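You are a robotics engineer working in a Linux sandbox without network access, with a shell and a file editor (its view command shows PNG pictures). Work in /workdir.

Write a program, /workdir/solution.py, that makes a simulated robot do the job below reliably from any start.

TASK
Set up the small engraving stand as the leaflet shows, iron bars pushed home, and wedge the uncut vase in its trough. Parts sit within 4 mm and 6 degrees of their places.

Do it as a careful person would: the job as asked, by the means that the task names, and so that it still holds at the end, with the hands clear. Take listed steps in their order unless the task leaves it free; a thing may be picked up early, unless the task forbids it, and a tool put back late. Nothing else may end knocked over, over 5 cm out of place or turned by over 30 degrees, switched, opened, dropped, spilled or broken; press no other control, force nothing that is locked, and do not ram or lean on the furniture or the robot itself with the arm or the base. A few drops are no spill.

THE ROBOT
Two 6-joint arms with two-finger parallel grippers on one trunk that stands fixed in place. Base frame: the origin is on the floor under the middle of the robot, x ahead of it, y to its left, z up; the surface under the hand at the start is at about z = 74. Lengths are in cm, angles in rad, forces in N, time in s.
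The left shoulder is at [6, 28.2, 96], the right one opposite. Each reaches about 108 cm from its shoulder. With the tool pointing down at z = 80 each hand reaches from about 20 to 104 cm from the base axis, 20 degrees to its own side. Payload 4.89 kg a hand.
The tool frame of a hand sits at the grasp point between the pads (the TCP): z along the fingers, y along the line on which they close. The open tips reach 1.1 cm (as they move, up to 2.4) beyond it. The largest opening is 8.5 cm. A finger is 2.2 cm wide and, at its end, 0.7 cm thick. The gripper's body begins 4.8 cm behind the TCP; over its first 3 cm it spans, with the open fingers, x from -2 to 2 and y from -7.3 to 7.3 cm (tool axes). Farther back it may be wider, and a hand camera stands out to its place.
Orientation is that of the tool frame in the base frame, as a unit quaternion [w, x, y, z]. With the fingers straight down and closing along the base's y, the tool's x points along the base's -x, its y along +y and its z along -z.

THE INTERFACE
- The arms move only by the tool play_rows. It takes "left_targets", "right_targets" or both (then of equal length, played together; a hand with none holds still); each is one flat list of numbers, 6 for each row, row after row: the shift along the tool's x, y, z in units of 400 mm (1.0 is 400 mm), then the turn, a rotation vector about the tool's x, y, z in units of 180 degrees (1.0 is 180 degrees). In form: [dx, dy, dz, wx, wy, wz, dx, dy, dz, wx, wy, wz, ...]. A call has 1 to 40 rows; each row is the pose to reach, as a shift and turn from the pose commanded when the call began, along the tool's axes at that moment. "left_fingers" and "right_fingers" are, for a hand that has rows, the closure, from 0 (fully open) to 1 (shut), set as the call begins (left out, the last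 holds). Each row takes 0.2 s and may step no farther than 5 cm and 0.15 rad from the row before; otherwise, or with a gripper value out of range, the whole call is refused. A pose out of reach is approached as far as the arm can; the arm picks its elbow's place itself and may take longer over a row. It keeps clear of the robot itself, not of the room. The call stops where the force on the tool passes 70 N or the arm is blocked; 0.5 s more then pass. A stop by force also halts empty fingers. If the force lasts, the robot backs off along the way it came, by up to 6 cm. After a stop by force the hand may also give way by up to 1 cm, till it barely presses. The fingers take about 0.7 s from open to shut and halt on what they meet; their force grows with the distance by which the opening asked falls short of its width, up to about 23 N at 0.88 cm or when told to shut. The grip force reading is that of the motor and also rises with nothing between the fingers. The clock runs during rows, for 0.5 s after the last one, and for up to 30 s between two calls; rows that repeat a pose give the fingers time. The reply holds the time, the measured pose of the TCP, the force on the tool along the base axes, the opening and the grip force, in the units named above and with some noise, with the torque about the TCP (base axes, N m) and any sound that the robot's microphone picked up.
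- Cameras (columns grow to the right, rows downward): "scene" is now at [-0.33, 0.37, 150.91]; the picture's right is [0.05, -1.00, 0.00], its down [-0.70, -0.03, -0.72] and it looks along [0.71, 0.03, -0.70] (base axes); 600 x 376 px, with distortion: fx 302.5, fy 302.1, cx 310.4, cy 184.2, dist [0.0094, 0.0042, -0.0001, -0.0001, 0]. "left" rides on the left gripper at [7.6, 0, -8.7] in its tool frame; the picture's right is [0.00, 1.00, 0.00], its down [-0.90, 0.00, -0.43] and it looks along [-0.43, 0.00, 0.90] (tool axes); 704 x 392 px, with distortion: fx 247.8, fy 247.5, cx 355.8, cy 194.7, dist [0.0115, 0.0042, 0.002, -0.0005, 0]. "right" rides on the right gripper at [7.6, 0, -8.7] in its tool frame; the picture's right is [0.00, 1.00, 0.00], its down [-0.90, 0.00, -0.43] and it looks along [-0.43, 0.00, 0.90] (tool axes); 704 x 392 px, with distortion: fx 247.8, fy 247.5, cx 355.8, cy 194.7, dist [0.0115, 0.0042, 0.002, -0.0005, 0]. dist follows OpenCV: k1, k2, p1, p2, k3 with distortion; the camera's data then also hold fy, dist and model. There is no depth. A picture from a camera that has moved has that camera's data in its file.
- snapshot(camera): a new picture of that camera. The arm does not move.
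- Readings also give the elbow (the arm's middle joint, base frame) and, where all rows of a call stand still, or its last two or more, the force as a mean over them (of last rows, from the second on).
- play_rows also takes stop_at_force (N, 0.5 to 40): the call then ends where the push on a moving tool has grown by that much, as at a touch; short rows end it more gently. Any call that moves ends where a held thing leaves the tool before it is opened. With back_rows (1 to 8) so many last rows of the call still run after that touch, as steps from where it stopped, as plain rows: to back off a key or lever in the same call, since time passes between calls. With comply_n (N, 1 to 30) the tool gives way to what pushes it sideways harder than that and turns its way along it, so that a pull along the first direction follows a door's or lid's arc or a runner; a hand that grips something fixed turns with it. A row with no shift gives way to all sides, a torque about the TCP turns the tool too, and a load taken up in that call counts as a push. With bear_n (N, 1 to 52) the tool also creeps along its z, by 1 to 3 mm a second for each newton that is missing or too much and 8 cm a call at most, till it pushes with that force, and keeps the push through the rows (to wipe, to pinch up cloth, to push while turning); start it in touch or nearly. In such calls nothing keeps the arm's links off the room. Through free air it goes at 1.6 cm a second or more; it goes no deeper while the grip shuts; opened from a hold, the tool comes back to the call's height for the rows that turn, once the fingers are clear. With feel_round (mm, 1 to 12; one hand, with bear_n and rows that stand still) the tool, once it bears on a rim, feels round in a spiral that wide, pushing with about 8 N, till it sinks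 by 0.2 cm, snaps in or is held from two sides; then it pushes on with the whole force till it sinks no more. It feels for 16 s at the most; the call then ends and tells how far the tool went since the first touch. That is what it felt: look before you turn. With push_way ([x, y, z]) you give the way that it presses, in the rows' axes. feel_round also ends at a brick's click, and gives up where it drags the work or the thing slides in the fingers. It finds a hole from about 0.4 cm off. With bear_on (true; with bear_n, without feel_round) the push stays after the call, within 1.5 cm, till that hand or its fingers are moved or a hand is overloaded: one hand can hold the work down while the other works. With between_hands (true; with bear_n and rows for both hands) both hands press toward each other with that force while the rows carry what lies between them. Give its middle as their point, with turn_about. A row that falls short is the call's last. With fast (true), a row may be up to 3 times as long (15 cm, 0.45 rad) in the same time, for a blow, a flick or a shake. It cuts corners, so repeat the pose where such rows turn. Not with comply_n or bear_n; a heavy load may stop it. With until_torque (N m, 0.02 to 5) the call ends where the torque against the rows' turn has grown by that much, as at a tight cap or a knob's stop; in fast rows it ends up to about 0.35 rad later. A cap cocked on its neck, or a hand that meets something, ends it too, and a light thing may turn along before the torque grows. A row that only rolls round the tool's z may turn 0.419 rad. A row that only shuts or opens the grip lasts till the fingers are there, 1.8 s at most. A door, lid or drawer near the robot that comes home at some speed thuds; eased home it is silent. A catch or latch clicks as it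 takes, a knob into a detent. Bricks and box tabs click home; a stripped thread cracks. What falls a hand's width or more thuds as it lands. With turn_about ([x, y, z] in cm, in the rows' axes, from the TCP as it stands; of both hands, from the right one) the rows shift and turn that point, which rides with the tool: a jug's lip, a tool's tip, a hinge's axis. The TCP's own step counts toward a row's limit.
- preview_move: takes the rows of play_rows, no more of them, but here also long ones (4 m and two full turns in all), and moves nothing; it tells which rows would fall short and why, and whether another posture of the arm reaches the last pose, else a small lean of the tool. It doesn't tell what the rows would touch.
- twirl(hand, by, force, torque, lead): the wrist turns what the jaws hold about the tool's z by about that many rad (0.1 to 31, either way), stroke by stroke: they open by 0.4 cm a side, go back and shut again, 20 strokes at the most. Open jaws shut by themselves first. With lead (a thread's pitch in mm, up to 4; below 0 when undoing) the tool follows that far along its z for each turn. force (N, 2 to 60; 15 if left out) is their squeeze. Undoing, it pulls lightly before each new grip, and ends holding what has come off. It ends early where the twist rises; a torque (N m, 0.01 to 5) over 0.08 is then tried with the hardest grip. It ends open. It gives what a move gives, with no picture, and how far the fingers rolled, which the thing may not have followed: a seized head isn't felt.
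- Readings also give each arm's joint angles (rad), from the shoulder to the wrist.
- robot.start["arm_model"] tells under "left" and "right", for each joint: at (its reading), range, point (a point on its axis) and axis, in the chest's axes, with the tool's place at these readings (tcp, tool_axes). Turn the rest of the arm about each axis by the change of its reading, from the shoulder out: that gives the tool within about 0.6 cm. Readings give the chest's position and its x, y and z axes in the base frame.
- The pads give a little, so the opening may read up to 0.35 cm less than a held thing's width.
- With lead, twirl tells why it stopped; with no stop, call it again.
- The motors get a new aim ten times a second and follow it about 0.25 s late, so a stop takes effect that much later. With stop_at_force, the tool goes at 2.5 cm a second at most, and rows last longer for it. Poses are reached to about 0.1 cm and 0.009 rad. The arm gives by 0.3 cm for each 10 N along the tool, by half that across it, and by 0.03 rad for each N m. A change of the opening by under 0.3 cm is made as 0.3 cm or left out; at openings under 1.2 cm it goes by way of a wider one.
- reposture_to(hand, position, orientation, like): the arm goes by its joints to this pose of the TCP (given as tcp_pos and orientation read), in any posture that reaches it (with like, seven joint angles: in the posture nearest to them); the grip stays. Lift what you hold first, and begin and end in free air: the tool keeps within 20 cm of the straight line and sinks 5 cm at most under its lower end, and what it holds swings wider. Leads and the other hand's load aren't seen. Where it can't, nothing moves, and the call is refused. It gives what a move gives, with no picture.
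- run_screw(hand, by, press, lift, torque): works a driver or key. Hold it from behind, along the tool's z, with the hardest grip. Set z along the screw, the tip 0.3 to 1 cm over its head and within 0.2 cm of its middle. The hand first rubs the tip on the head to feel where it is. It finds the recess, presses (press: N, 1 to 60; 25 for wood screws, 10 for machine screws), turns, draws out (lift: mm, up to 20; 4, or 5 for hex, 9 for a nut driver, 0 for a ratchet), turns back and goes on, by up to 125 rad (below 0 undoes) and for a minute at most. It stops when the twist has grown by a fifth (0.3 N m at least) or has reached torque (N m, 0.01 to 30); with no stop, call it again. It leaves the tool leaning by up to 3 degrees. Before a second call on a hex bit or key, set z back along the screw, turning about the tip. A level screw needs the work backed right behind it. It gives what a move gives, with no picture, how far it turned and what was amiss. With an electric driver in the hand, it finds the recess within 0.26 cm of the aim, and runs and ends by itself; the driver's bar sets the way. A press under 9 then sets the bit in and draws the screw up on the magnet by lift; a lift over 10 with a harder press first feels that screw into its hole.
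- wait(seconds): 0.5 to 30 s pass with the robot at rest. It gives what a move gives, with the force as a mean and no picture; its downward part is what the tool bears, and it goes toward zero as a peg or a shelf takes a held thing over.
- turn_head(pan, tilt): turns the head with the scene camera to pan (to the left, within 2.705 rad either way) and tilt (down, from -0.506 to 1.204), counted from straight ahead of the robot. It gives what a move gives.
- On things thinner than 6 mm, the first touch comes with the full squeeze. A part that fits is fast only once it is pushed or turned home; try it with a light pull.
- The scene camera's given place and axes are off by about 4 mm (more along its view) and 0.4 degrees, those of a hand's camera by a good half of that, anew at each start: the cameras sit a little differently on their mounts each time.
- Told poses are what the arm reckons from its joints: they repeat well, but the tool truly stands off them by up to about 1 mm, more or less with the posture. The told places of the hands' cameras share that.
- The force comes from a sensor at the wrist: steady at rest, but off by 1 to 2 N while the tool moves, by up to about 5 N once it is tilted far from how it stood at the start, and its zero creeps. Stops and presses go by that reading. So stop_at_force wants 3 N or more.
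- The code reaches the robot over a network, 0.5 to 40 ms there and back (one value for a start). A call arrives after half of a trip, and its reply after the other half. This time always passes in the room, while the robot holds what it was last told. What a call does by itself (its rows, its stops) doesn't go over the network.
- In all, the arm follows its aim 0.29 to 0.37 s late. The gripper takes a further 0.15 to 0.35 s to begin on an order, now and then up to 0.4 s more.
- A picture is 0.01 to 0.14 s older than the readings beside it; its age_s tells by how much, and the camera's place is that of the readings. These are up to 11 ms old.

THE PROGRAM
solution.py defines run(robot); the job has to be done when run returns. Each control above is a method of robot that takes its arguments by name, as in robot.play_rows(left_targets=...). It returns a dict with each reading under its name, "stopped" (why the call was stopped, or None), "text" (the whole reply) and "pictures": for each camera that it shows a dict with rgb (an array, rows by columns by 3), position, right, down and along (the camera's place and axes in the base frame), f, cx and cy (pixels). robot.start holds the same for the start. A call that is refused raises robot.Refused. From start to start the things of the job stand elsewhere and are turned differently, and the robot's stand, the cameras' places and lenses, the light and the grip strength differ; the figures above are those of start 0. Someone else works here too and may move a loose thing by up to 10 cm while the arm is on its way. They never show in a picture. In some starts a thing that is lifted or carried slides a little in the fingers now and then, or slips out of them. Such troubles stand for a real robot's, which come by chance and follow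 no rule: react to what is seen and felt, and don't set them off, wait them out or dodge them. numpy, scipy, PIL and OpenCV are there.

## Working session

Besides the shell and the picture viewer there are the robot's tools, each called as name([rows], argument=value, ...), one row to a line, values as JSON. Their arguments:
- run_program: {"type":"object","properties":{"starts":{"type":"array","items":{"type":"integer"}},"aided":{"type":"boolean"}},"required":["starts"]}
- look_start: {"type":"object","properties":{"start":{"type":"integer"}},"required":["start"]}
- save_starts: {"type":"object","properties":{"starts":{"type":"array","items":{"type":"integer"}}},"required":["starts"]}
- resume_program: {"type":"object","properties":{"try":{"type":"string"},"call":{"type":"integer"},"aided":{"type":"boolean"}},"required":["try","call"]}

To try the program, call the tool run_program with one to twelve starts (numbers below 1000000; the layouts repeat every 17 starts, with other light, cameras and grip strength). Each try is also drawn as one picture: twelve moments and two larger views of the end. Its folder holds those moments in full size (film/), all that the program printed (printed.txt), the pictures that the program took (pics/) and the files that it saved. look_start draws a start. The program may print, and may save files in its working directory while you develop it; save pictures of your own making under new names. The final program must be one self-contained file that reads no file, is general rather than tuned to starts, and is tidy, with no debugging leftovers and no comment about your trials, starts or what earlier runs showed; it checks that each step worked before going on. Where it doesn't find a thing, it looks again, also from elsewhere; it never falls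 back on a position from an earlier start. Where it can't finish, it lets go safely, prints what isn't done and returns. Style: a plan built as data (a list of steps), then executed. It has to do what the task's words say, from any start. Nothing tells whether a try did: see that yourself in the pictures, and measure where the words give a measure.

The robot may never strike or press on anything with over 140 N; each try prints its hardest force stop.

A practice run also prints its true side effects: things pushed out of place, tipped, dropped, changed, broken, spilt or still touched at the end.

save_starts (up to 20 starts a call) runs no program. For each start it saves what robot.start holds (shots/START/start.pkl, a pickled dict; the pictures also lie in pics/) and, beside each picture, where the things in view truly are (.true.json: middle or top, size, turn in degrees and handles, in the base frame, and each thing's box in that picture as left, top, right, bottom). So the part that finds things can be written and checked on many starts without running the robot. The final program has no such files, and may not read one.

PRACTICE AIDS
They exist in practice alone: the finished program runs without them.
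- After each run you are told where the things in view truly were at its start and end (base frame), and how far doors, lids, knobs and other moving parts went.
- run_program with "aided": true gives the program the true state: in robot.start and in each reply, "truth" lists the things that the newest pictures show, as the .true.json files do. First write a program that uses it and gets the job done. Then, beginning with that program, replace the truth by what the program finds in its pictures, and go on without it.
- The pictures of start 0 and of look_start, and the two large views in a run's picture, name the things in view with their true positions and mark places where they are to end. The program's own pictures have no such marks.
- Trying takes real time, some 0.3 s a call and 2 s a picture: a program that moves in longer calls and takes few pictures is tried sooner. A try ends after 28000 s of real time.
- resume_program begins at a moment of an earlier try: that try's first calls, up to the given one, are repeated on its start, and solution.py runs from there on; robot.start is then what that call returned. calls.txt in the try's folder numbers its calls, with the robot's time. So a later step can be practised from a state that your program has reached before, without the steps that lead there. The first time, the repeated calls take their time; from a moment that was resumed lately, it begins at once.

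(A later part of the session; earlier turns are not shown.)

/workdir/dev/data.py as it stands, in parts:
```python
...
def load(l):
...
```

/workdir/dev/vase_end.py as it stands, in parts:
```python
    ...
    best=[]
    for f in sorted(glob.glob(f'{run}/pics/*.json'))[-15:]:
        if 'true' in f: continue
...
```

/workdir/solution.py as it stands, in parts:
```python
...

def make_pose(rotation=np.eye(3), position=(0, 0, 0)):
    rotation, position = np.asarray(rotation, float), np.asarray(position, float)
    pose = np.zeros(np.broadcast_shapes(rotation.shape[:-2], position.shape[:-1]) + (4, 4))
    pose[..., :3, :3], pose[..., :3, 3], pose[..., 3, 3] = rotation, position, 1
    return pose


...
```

run_program(starts=[120,121,122,123,124,125,126,127,128,129,130,131], aided=false)

```text
start 120: the program ran to its end; ended at 1163 s after 525 calls; force stops 0; side effects: none; picture: runs/033_start120/film.png
truly, at the start (base frame, cm): stand leg middle [49.4, 28.2, 79.6], turned 132.0 degrees; stand leg middle [73.1, -24.5, 79.6], turned -50.0 degrees; stand leg middle [59.8, 27.0, 79.6], turned 157.0 degrees; stand leg middle [78.5, 24.3, 79.6], turned 23.0 degrees; cross bearer middle [75.3, -7.1, 76.7], turned -12.0 degrees; cross bearer middle [46.8, -24.1, 76.7], turned -53.0 degrees; trough plank middle [61.6, -41.5, 76.1], turned 0.0 degrees; iron bar middle [52.9, 21.6, 76.0], turned -90.0 degrees; iron bar middle [49.9, 11.4, 74.9], turned -39.0 degrees; cleat middle [50.4, -15.5, 77.3], turned 94.0 degrees; uncut vase middle [57.5, -49.5, 77.9], turned -90.0 degrees; wedge middle [51.9, -32.3, 75.4], turned -178.0 degrees; leaflet middle [94.7, -11.9, 87.3], turned -101.0 degrees
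truly, at the end (base frame, cm): stand leg middle [57.0, -18.5, 80.8], turned -180.0 degrees; stand leg middle [66.0, -1.5, 80.8], turned -90.0 degrees; stand leg middle [57.0, -1.5, 80.8], turned -180.0 degrees; stand leg middle [66.0, -18.5, 80.8], turned 0.0 degrees; cross bearer middle [61.5, -1.5, 87.5], turned -90.0 degrees; cross bearer middle [61.5, -18.5, 87.5], turned -90.0 degrees; trough plank middle [61.5, -10.0, 89.3], turned 90.0 degrees; iron bar middle [59.4, -1.5, 88.8], turned -90.0 degrees; iron bar middle [59.5, -18.6, 88.8], turned -90.0 degrees; cleat middle [61.5, 3.6, 92.9], turned 90.0 degrees; uncut vase middle [61.5, -9.9, 93.6], turned -180.0 degrees; wedge middle [61.5, -23.2, 94.0], turned -89.0 degrees
Trouble: the wedge slipped out of the fingers
The stand is set up and the vase is wedged in its trough.

start 121: the program ran to its end; ended at 1210 s after 550 calls; force stops 0; side effects: none; picture: runs/033_start121/film.png
truly, at the start (base frame, cm): stand leg middle [61.9, 25.5, 79.6], turned 106.0 degrees; stand leg middle [54.6, 45.7, 79.6], turned -126.0 degrees; stand leg middle [82.4, 39.9, 79.6], turned 167.0 degrees; stand leg middle [76.7, 20.4, 79.6], turned 134.0 degrees; cross bearer middle [52.5, 13.2, 76.7], turned 167.0 degrees; cross bearer middle [57.6, -16.7, 76.7], turned 105.0 degrees; trough plank middle [64.5, -24.8, 76.1], turned 1.0 degrees; iron bar middle [46.7, 21.1, 74.7], turned -178.0 degrees; iron bar middle [69.0, 47.3, 74.7], turned -94.0 degrees; cleat middle [77.5, 3.4, 77.3], turned -12.0 degrees; uncut vase middle [62.5, -34.5, 77.9], turned -90.0 degrees; wedge middle [49.5, -3.2, 75.4], turned 137.0 degrees
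truly, at the end (base frame, cm): stand leg middle [62.0, 13.5, 80.8], turned 90.0 degrees; stand leg middle [62.0, -3.5, 80.8], turned 179.0 degrees; stand leg middle [71.0, -3.5, 80.8], turned 180.0 degrees; stand leg middle [71.0, 13.5, 80.8], turned 180.0 degrees; cross bearer middle [66.5, 13.5, 87.5], turned -90.0 degrees; cross bearer middle [66.5, -3.5, 87.5], turned 89.0 degrees; trough plank middle [66.5, 5.0, 89.3], turned 90.0 degrees; iron bar middle [64.4, -3.4, 88.8], turned -91.0 degrees; iron bar middle [64.4, 13.5, 88.8], turned -89.0 degrees; cleat middle [66.4, 18.6, 92.9], turned 90.0 degrees; uncut vase middle [66.5, 5.2, 93.6], turned -180.0 degrees; wedge middle [66.5, -8.3, 94.0], turned -89.0 degrees
Trouble: the plank is not where it was
The stand is set up and the vase is wedged in its trough.

start 122: the program ran to its end; ended at 1015 s after 440 calls; force stops 0; side effects: none; picture: runs/033_start122/film.png
truly, at the start (base frame, cm): stand leg middle [53.8, 26.8, 79.6], turned -113.0 degrees; stand leg middle [84.2, 3.6, 79.6], turned -169.0 degrees; stand leg middle [62.1, 16.7, 80.1], turned -145.0 degrees; stand leg middle [73.0, 12.4, 79.6], turned -51.0 degrees; cross bearer middle [58.1, -33.0, 76.7], turned 103.0 degrees; cross bearer middle [86.2, -22.1, 76.7], turned 3.0 degrees; trough plank middle [70.3, -45.1, 76.1], turned -2.0 degrees; iron bar middle [67.3, 27.8, 74.7], turned -133.0 degrees; iron bar middle [59.8, 8.0, 75.2], turned 115.0 degrees; cleat middle [77.6, -29.0, 77.3], turned -93.0 degrees; uncut vase middle [67.5, -54.5, 77.9], turned -90.0 degrees; wedge middle [88.1, -37.9, 75.4], turned -15.0 degrees
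truly, at the end (base frame, cm): stand leg middle [67.0, -23.5, 80.8], turned 0.0 degrees; stand leg middle [76.0, -23.4, 80.8], turned -90.0 degrees; stand leg middle [76.0, -6.5, 80.8], turned -90.0 degrees; stand leg middle [67.0, -6.4, 80.8], turned 0.0 degrees; cross bearer middle [71.5, -6.4, 87.5], turned 90.0 degrees; cross bearer middle [71.5, -23.5, 87.5], turned -90.0 degrees; trough plank middle [71.5, -14.9, 89.3], turned -90.0 degrees; iron bar middle [69.4, -23.5, 88.8], turned -90.0 degrees; iron bar middle [69.4, -6.5, 88.8], turned -90.0 degrees; cleat middle [71.6, -1.4, 92.9], turned -90.0 degrees; uncut vase middle [71.5, -14.8, 93.6], turned 180.0 degrees; wedge middle [71.4, -28.2, 94.0], turned -90.0 degrees
The stand is set up and the vase is wedged in its trough.

start 123: the program ran to its end; ended at 1066 s after 484 calls; force stops 0; side effects: none; picture: runs/033_start123/film.png
truly, at the start (base frame, cm): stand leg middle [47.9, 15.2, 79.6], turned 179.0 degrees; stand leg middle [73.5, 18.4, 79.6], turned -56.0 degrees; stand leg middle [58.9, 52.5, 79.6], turned 13.0 degrees; stand leg middle [54.2, 35.7, 80.1], turned 48.0 degrees; cross bearer middle [75.2, -2.5, 76.7], turned -36.0 degrees; cross bearer middle [48.5, -0.4, 76.7], turned -4.0 degrees; trough plank middle [65.7, -24.1, 76.1], turned 9.0 degrees; iron bar middle [42.6, 8.5, 74.7], turned 174.0 degrees; iron bar middle [42.6, 37.7, 74.7], turned 16.0 degrees; cleat middle [51.2, -45.3, 77.3], turned 40.0 degrees; uncut vase middle [57.5, -34.5, 77.9], turned -90.0 degrees; wedge middle [44.2, -20.0, 75.4], turned -63.0 degrees
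truly, at the end (base frame, cm): stand leg middle [57.0, 13.5, 80.8], turned 180.0 degrees; stand leg middle [66.0, 13.5, 80.8], turned -90.0 degrees; stand leg middle [66.0, -3.5, 80.8], turned 0.0 degrees; stand leg middle [57.0, -3.5, 80.8], turned 0.0 degrees; cross bearer middle [61.5, 13.4, 87.5], turned -90.0 degrees; cross bearer middle [61.5, -3.5, 87.5], turned -90.0 degrees; trough plank middle [61.6, 5.0, 89.3], turned 90.0 degrees; iron bar middle [59.5, 13.4, 88.8], turned -90.0 degrees; iron bar middle [59.4, -3.5, 88.8], turned -90.0 degrees; cleat middle [61.6, 18.6, 92.9], turned 90.0 degrees; uncut vase middle [61.6, 5.2, 93.6], turned 180.0 degrees; wedge middle [61.6, -8.3, 94.0], turned -91.0 degrees
Trouble: the fingers met something on their way to the bar
The stand is set up and the vase is wedged in its trough.

start 124: the program ran to its end; ended at 1310 s after 571 calls; force stops 0; side effects: none; picture: runs/033_start124/film.png
truly, at the start (base frame, cm): stand leg middle [49.9, 18.3, 79.6], turned 133.0 degrees; stand leg middle [81.1, 34.3, 75.4], turned 173.0 degrees; stand leg middle [56.3, 20.4, 79.6], turned 85.0 degrees; stand leg middle [60.5, 31.7, 80.1], turned -164.0 degrees; cross bearer middle [51.7, 5.1, 76.7], turned -54.0 degrees; cross bearer middle [51.4, -19.1, 76.7], turned 122.0 degrees; trough plank middle [62.7, -30.2, 76.1], turned 0.0 degrees; iron bar middle [54.2, 41.4, 74.7], turned 62.0 degrees; iron bar middle [62.6, 15.8, 74.7], turned -90.0 degrees; cleat middle [80.8, -18.7, 75.2], turned 159.0 degrees; uncut vase middle [62.5, -39.5, 77.9], turned -90.0 degrees; wedge middle [76.5, -14.5, 75.4], turned -171.0 degrees; polished show vase middle [107.5, 56.0, 94.0], turned -90.0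 degrees
truly, at the end (base frame, cm): stand leg middle [62.0, 8.6, 80.8], turned -180.0 degrees; stand leg middle [62.0, -8.5, 80.8], turned 0.0 degrees; stand leg middle [71.0, -8.4, 80.8], turned 90.0 degrees; stand leg middle [71.0, 8.5, 80.8], turned -180.0 degrees; cross bearer middle [66.5, 8.5, 87.5], turned -90.0 degrees; cross bearer middle [66.5, -8.5, 87.5], turned 90.0 degrees; trough plank middle [66.5, 0.0, 89.3], turned 90.0 degrees; iron bar middle [64.4, 8.6, 88.8], turned -90.0 degrees; iron bar middle [64.4, -8.5, 88.8], turned -90.0 degrees; cleat middle [66.4, 13.5, 92.9], turned -90.0 degrees; uncut vase middle [66.5, 0.1, 93.6], turned -180.0 degrees; wedge middle [66.5, -13.3, 94.0], turned -90.0 degrees
The stand is set up and the vase is wedged in its trough.

start 125: the program ran to its end; ended at 1115 s after 503 calls; force stops 0; side effects: none; picture: runs/033_start125/film.png
truly, at the start (base frame, cm): stand leg middle [95.0, 23.9, 79.6], turned 168.0 degrees; stand leg middle [89.2, 31.0, 79.6], turned -70.0 degrees; stand leg middle [84.8, -11.8, 79.6], turned 106.0 degrees; stand leg middle [76.6, 8.6, 78.0], turned 90.0 degrees; cross bearer middle [54.1, 4.4, 76.7], turned -4.0 degrees; cross bearer middle [55.1, -11.0, 76.7], turned -19.0 degrees; trough plank middle [82.7, -34.5, 76.1], turned -5.0 degrees; iron bar middle [83.5, 16.4, 74.7], turned -178.0 degrees; iron bar middle [62.2, 16.2, 74.7], turned -73.0 degrees; cleat middle [55.9, -29.3, 77.3], turned -168.0 degrees; uncut vase middle [67.5, -44.5, 77.9], turned -90.0 degrees; wedge middle [60.4, -22.4, 75.4], turned -14.0 degrees
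truly, at the end (base frame, cm): stand leg middle [67.0, -13.5, 80.8], turned 178.0 degrees; stand leg middle [67.0, 3.5, 80.8], turned 0.0 degrees; stand leg middle [76.0, -13.5, 80.8], turned 90.0 degrees; stand leg middle [76.0, 3.5, 80.8], turned 180.0 degrees; cross bearer middle [71.5, 3.5, 87.5], turned 90.0 degrees; cross bearer middle [71.5, -13.5, 87.5], turned -91.0 degrees; trough plank middle [71.5, -5.0, 89.3], turned 90.0 degrees; iron bar middle [69.5, -13.5, 88.8], turned -91.0 degrees; iron bar middle [69.4, 3.5, 88.8], turned -90.0 degrees; cleat middle [71.4, 8.6, 92.9], turned -90.0 degrees; uncut vase middle [71.5, -4.8, 93.6], turned -180.0 degrees; wedge middle [71.6, -18.2, 94.0], turned -89.0 degrees
The stand is set up and the vase is wedged in its trough.

start 126: the program ran to its end; ended at 1384 s after 597 calls; force stops 0; side effects: none; picture: runs/033_start126/film.png
truly, at the start (base frame, cm): stand leg middle [83.0, 37.0, 79.6], turned 15.0 degrees; stand leg middle [70.0, -5.8, 79.6], turned -91.0 degrees; stand leg middle [57.8, 41.7, 79.6], turned 113.0 degrees; stand leg middle [74.9, 28.0, 79.6], turned -177.0 degrees; cross bearer middle [46.2, 5.9, 76.7], turned 146.0 degrees; cross bearer middle [47.1, -9.3, 76.7], turned 178.0 degrees; trough plank middle [59.8, -31.3, 76.1], turned 2.0 degrees; iron bar middle [46.9, 37.8, 74.9], turned -135.0 degrees; iron bar middle [52.9, 26.4, 76.0], turned -90.0 degrees; cleat middle [54.4, -18.6, 77.3], turned -51.0 degrees; uncut vase middle [57.5, -39.5, 77.9], turned -90.0 degrees; wedge middle [74.9, 8.6, 75.4], turned 138.0 degrees; leaflet middle [92.2, -7.6, 87.3], turned -91.0 degrees
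truly, at the end (base frame, cm): stand leg middle [57.0, 8.5, 80.8], turned 0.0 degrees; stand leg middle [66.0, -8.5, 80.8], turned -90.0 degrees; stand leg middle [57.0, -8.5, 80.8], turned 90.0 degrees; stand leg middle [66.0, 8.5, 80.8], turned 180.0 degrees; cross bearer middle [61.5, 8.5, 87.5], turned 90.0 degrees; cross bearer middle [61.5, -8.5, 87.5], turned 90.0 degrees; trough plank middle [61.5, 0.0, 89.3], turned 90.0 degrees; iron bar middle [59.4, -8.5, 88.8], turned -91.0 degrees; iron bar middle [59.4, 8.5, 88.8], turned -90.0 degrees; cleat middle [61.5, 13.6, 92.9], turned -89.0 degrees; uncut vase middle [61.5, 0.1, 93.6], turned -180.0 degrees; wedge middle [61.4, -13.2, 94.0], turned -90.0 degrees
Trouble: the plank slipped out of the fingers
Trouble: the vase slipped out of the fingers
The stand is set up and the vase is wedged in its trough.

start 127: the program ran to its end; ended at 1687 s after 754 calls; force stops 0; side effects: none; picture: runs/033_start127/film.png
truly, at the start (base frame, cm): stand leg middle [61.2, 32.3, 79.6], turned -6.0 degrees; stand leg middle [53.0, -7.8, 79.6], turned 0.0 degrees; stand leg middle [86.5, -11.1, 79.6], turned -116.0 degrees; stand leg middle [85.2, 31.9, 79.6], turned 158.0 degrees; cross bearer middle [58.8, -7.6, 76.7], turned -6.0 degrees; cross bearer middle [59.4, -26.6, 76.7], turned 31.0 degrees; trough plank middle [71.9, -39.1, 76.1], turned -3.0 degrees; iron bar middle [62.9, 21.6, 76.0], turned -90.0 degrees; iron bar middle [65.1, 11.3, 74.7], turned -88.0 degrees; cleat middle [76.6, -25.9, 77.3], turned 43.0 degrees; uncut vase middle [67.5, -49.5, 77.9], turned -90.0 degrees; wedge middle [83.6, -22.3, 75.4], turned -88.0 degrees
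truly, at the end (base frame, cm): stand leg middle [67.0, -1.5, 80.8], turned 0.0 degrees; stand leg middle [76.0, -1.5, 80.8], turned 0.0 degrees; stand leg middle [76.0, -18.5, 80.8], turned 0.0 degrees; stand leg middle [67.0, -18.5, 80.8], turned 180.0 degrees; cross bearer middle [71.5, -1.5, 87.5], turned -90.0 degrees; cross bearer middle [71.5, -18.5, 87.5], turned 90.0 degrees; trough plank middle [71.5, -10.0, 89.3], turned -90.0 degrees; iron bar middle [69.4, -1.6, 88.8], turned -90.0 degrees; iron bar middle [69.4, -18.5, 88.8], turned -90.0 degrees; cleat middle [71.5, 3.5, 92.9], turned -90.0 degrees; uncut vase middle [71.5, -9.8, 93.6], turned 0.0 degrees; wedge middle [71.4, -23.2, 94.0], turned -89.0 degrees
Trouble: the bar slipped out of the fingers
Trouble: the vase slipped out of the fingers
Trouble: the vase slipped out of the fingers
The stand is set up and the vase is wedged in its trough.

start 128: the program ran to its end; ended at 1541 s after 628 calls; force stops 0; side effects: none; picture: runs/033_start128/film.png
truly, at the start (base frame, cm): stand leg middle [75.5, 26.3, 76.7], turned -180.0 degrees; stand leg middle [58.9, 23.7, 79.6], turned -62.0 degrees; stand leg middle [90.8, 7.7, 79.6], turned 161.0 degrees; stand leg middle [71.1, 15.0, 79.6], turned 75.0 degrees; cross bearer middle [63.1, 10.6, 76.7], turned 31.0 degrees; cross bearer middle [68.7, -21.9, 76.7], turned -154.0 degrees; trough plank middle [82.1, -32.6, 76.1], turned 1.0 degrees; iron bar middle [60.1, -7.1, 74.7], turned 174.0 degrees; iron bar middle [87.3, 23.3, 74.7], turned -169.0 degrees; cleat middle [90.3, 1.1, 77.3], turned 108.0 degrees; uncut vase middle [72.5, -44.5, 77.9], turned -90.0 degrees; wedge middle [90.2, -6.7, 75.4], turned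 18.0 degrees
truly, at the end (base frame, cm): stand leg middle [72.0, -13.5, 80.8], turned 0.0 degrees; stand leg middle [81.0, -13.5, 80.8], turned -90.0 degrees; stand leg middle [72.0, 3.5, 80.8], turned 180.0 degrees; stand leg middle [81.0, 3.5, 80.8], turned 90.0 degrees; cross bearer middle [76.5, 3.5, 87.5], turned 90.0 degrees; cross bearer middle [76.5, -13.5, 87.5], turned -90.0 degrees; trough plank middle [76.6, -5.0, 89.3], turned 90.0 degrees; iron bar middle [74.4, 3.6, 88.8], turned -90.0 degrees; iron bar middle [74.4, -13.6, 88.8], turned -90.0 degrees; cleat middle [76.5, 8.6, 92.9], turned 90.0 degrees; uncut vase middle [76.6, -4.8, 93.6], turned -180.0 degrees; wedge middle [76.6, -18.2, 94.0], turned -89.0 degrees
Trouble: the fingers did not close on the wedge
Trouble: the bar slipped out of the fingers
The stand is set up and the vase is wedged in its trough.

start 129: the program ran to its end; ended at 993 s after 438 calls; force stops 0; side effects: none; picture: runs/033_start129/film.png
truly, at the start (base frame, cm): stand leg middle [82.2, 39.9, 79.6], turned 106.0 degrees; stand leg middle [58.2, 13.4, 79.6], turned -48.0 degrees; stand leg middle [59.8, 19.9, 79.6], turned 100.0 degrees; stand leg middle [67.2, 24.8, 79.6], turned 120.0 degrees; cross bearer middle [85.8, 8.7, 76.7], turned -178.0 degrees; cross bearer middle [56.8, -5.6, 76.7], turned 128.0 degrees; trough plank middle [68.4, -26.8, 76.1], turned -2.0 degrees; iron bar middle [52.6, 36.6, 74.7], turned 178.0 degrees; iron bar middle [67.6, 47.5, 74.7], turned -90.0 degrees; cleat middle [56.9, -14.1, 77.3], turned 71.0 degrees; uncut vase middle [67.5, -34.5, 77.9], turned -90.0 degrees; wedge middle [87.0, -2.0, 75.4], turned 124.0 degrees
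truly, at the end (base frame, cm): stand leg middle [76.0, -3.5, 80.8], turned 90.0 degrees; stand leg middle [67.0, -3.5, 80.8], turned -90.0 degrees; stand leg middle [67.0, 13.5, 80.8], turned -180.0 degrees; stand leg middle [76.0, 13.5, 80.8], turned 90.0 degrees; cross bearer middle [71.5, -3.5, 87.5], turned -91.0 degrees; cross bearer middle [71.5, 13.5, 87.5], turned 90.0 degrees; trough plank middle [71.5, 5.0, 89.3], turned 90.0 degrees; iron bar middle [69.5, -3.5, 88.8], turned -91.0 degrees; iron bar middle [69.4, 13.5, 88.8], turned -90.0 degrees; cleat middle [71.6, 18.6, 92.9], turned 90.0 degrees; uncut vase middle [71.5, 5.2, 93.6], turned 180.0 degrees; wedge middle [71.5, -8.2, 94.0], turned -91.0 degrees
The stand is set up and the vase is wedged in its trough.

start 130: the program ran to its end; ended at 1008 s after 448 calls; force stops 0; side effects: none; picture: runs/033_start130/film.png
truly, at the start (base frame, cm): stand leg middle [56.1, 11.8, 79.6], turned 99.0 degrees; stand leg middle [59.1, 26.6, 80.1], turned -138.0 degrees; stand leg middle [71.9, 9.0, 77.9], turned 90.0 degrees; stand leg middle [57.2, 21.1, 80.1], turned 43.0 degrees; cross bearer middle [79.8, 18.5, 76.7], turned -16.0 degrees; cross bearer middle [49.5, 0.0, 76.7], turned 172.0 degrees; trough plank middle [69.5, -33.4, 76.1], turned -174.0 degrees; iron bar middle [67.6, 39.9, 74.7], turned -43.0 degrees; iron bar middle [56.2, -4.5, 74.7], turned -176.0 degrees; cleat middle [52.8, -22.7, 77.3], turned 85.0 degrees; uncut vase middle [62.5, -44.5, 77.9], turned -90.0 degrees; wedge middle [80.6, -22.1, 75.4], turned 88.0 degrees
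truly, at the end (base frame, cm): stand leg middle [71.0, -13.4, 80.8], turned 0.0 degrees; stand leg middle [62.0, -13.4, 80.8], turned -90.0 degrees; stand leg middle [71.0, 3.5, 80.8], turned 180.0 degrees; stand leg middle [62.0, 3.5, 80.8], turned 0.0 degrees; cross bearer middle [66.5, -13.5, 87.5], turned -90.0 degrees; cross bearer middle [66.5, 3.4, 87.5], turned -90.0 degrees; trough plank middle [66.6, -5.0, 89.3], turned -90.0 degrees; iron bar middle [64.5, -13.5, 88.8], turned -90.0 degrees; iron bar middle [64.4, 3.5, 88.8], turned -90.0 degrees; cleat middle [66.6, 8.6, 92.9], turned 90.0 degrees; uncut vase middle [66.5, -4.8, 93.6], turned 180.0 degrees; wedge middle [66.5, -18.2, 94.0], turned -90.0 degrees
The stand is set up and the vase is wedged in its trough.

start 131: the program ran to its end; ended at 1314 s after 575 calls; force stops 0; side effects: none; picture: runs/033_start131/film.png
truly, at the start (base frame, cm): stand leg middle [88.0, 25.5, 79.6], turned -172.0 degrees; stand leg middle [85.9, -1.7, 79.6], turned 47.0 degrees; stand leg middle [93.2, -0.9, 79.6], turned 165.0 degrees; stand leg middle [61.3, 22.2, 79.6], turned -158.0 degrees; cross bearer middle [64.2, 5.5, 76.7], turned 178.0 degrees; cross bearer middle [63.0, -14.9, 76.7], turned 74.0 degrees; trough plank middle [73.6, -29.8, 76.1], turned 7.0 degrees; iron bar middle [66.3, 38.1, 74.9], turned -138.0 degrees; iron bar middle [70.6, 16.8, 74.7], turned 92.0 degrees; cleat middle [57.5, -0.8, 77.3], turned -151.0 degrees; uncut vase middle [72.5, -39.5, 77.9], turned -90.0 degrees; wedge middle [91.8, -12.0, 75.4], turned -48.0 degrees
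truly, at the end (base frame, cm): stand leg middle [81.0, 8.5, 80.8], turned 180.0 degrees; stand leg middle [81.0, -8.5, 80.8], turned 0.0 degrees; stand leg middle [72.0, 8.5, 80.8], turned 180.0 degrees; stand leg middle [72.0, -8.5, 80.8], turned -180.0 degrees; cross bearer middle [76.6, 8.5, 87.5], turned 90.0 degrees; cross bearer middle [76.5, -8.6, 87.5], turned 90.0 degrees; trough plank middle [76.6, -0.1, 89.3], turned 90.0 degrees; iron bar middle [74.5, 8.5, 88.8], turned -90.0 degrees; iron bar middle [74.5, -8.5, 88.8], turned 90.0 degrees; cleat middle [76.6, 13.5, 92.9], turned -90.0 degrees; uncut vase middle [76.6, 0.2, 93.6], turned 180.0 degrees; wedge middle [76.6, -13.3, 94.0], turned -90.0 degrees
Trouble: the bar did not stay as it was laid down
Trouble: the vase slipped out of the fingers
Trouble: the wedge slipped out of the fingers
The stand is set up and the vase is wedged in its trough.
```

```bash
cd /workdir && md5sum solution.py && cat > dev/ends.py <<'EOF'
# the finished stand in the last survey's best picture, rectified: ends.py OUT RUN:x,y ...
import sys,glob,json,cv2,numpy as np
tiles=[]
for a in sys.argv[2:]:
    run,c=a.split(':'); c=np.r_[list(map(float,c.split(','))),91.5]; best=[]
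    for f in [f for f in sorted(glob.glob(f'{run}/pics/*.json')) if 'true' not in f][-15:]:
        d=json.load(open(f)); p,r,dn,al=[np.array(d[k],float) for k in('position','right','down','along')]
        yy,xx=np.meshgrid(np.linspace(18,-18,468),np.linspace(9,-13,286))
        P=np.stack([c[0]+xx,c[1]+yy,0*xx+c[2]],-1)-p; z=P@al
        u,v=d['f']*(P@r)/z+d['cx'],d['f']*(P@dn)/z+d['cy']
        ok=((u>0)&(u<704)&(v>0)&(v<240)&(z>0)).mean()
        im=cv2.remap(cv2.imread(f[:-5]+'.png'),u.astype('f4'),v.astype('f4'),cv2.INTER_CUBIC)
        best.append((ok-0.012*abs(p[1]-c[1])+0.3*(p[0]<c[0]-10),(255*(im/255.)**.7).astype(np.uint8)))
    im=max(best,key=lambda t:t[0])[1]; cv2.putText(im,run[-8:],(5,20),0,0.6,(0,255,255),2); tiles.append(im)
cv2.imwrite(sys.argv[1],np.vstack([np.hstack(tiles[i:i+3]) for i in range(0,len(tiles),3)]))
EOF
R=runs/033_start; python dev/ends.py /tmp/ends.png ${R}120:61.5,-10 ${R}121:66.5,5 ${R}122:71.5,-15 ${R}123:61.5,5 ${R}124:66.5,0 ${R}125:71.5,-5 ${R}126:61.5,0 ${R}127:71.5,-10 ${R}128:76.5,-5 ${R}129:71.5,5 ${R}130:66.5,-5 ${R}131:76.5,0 && ls -la /tmp/ends.png
```

```text
9544bef4f3803e7aca2f48e2d301c5bd  solution.py
-rw-r--r-- 1 agent agent 2056149 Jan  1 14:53 /tmp/ends.png
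```

View /tmp/ends.png

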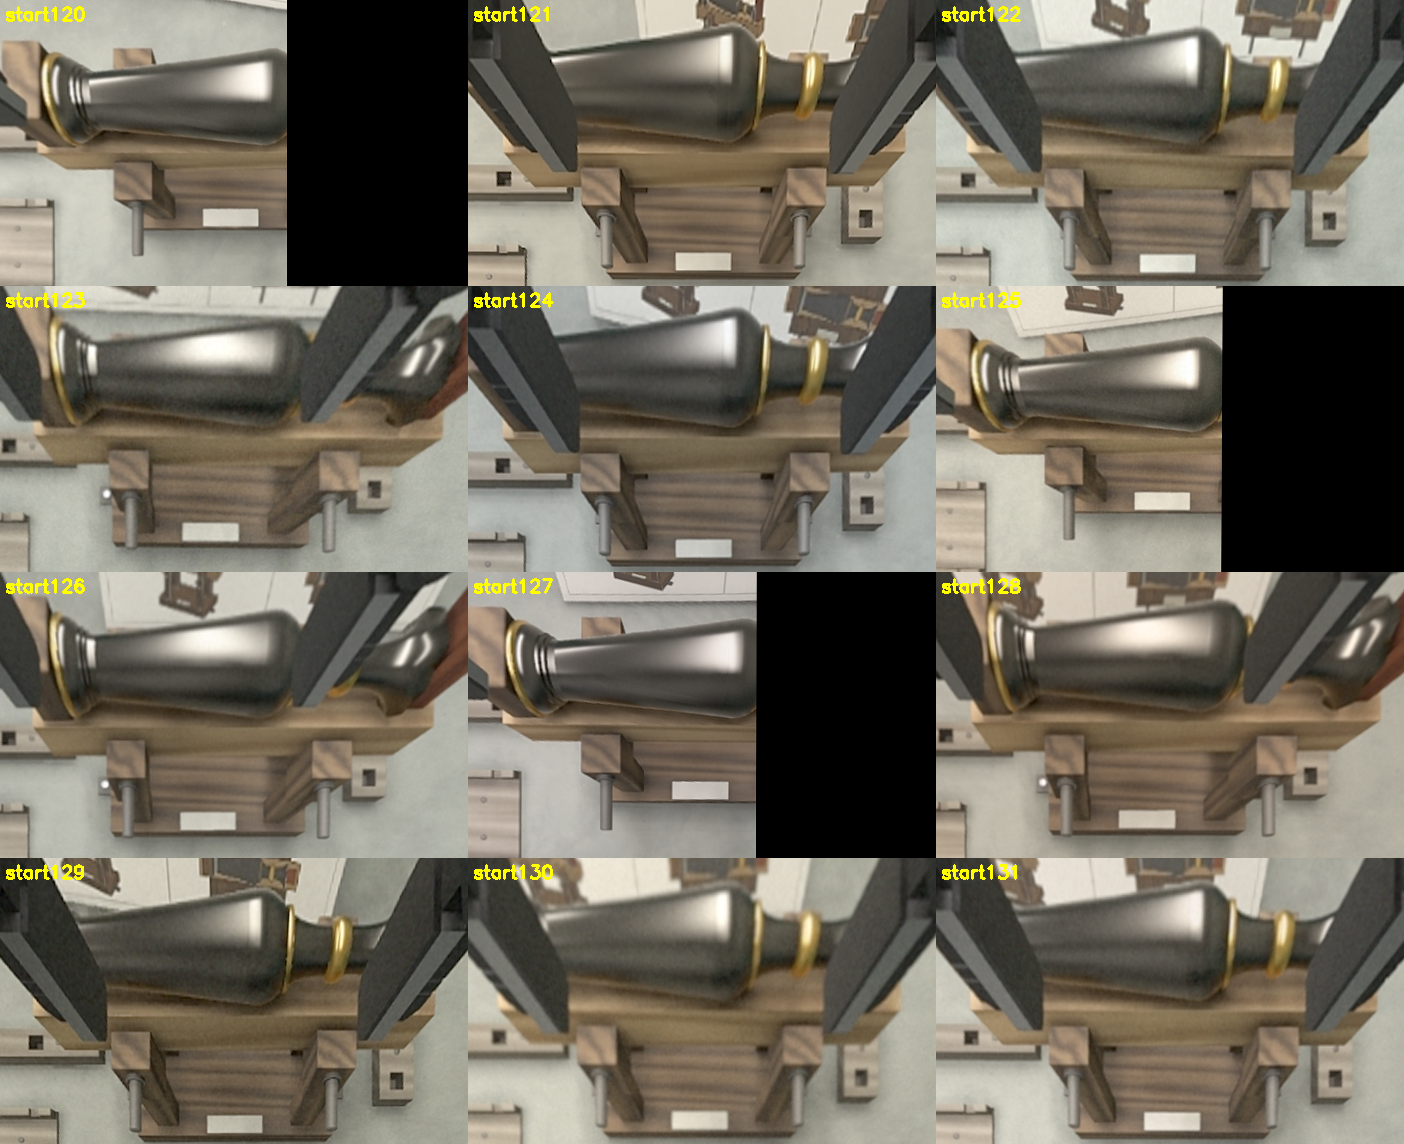

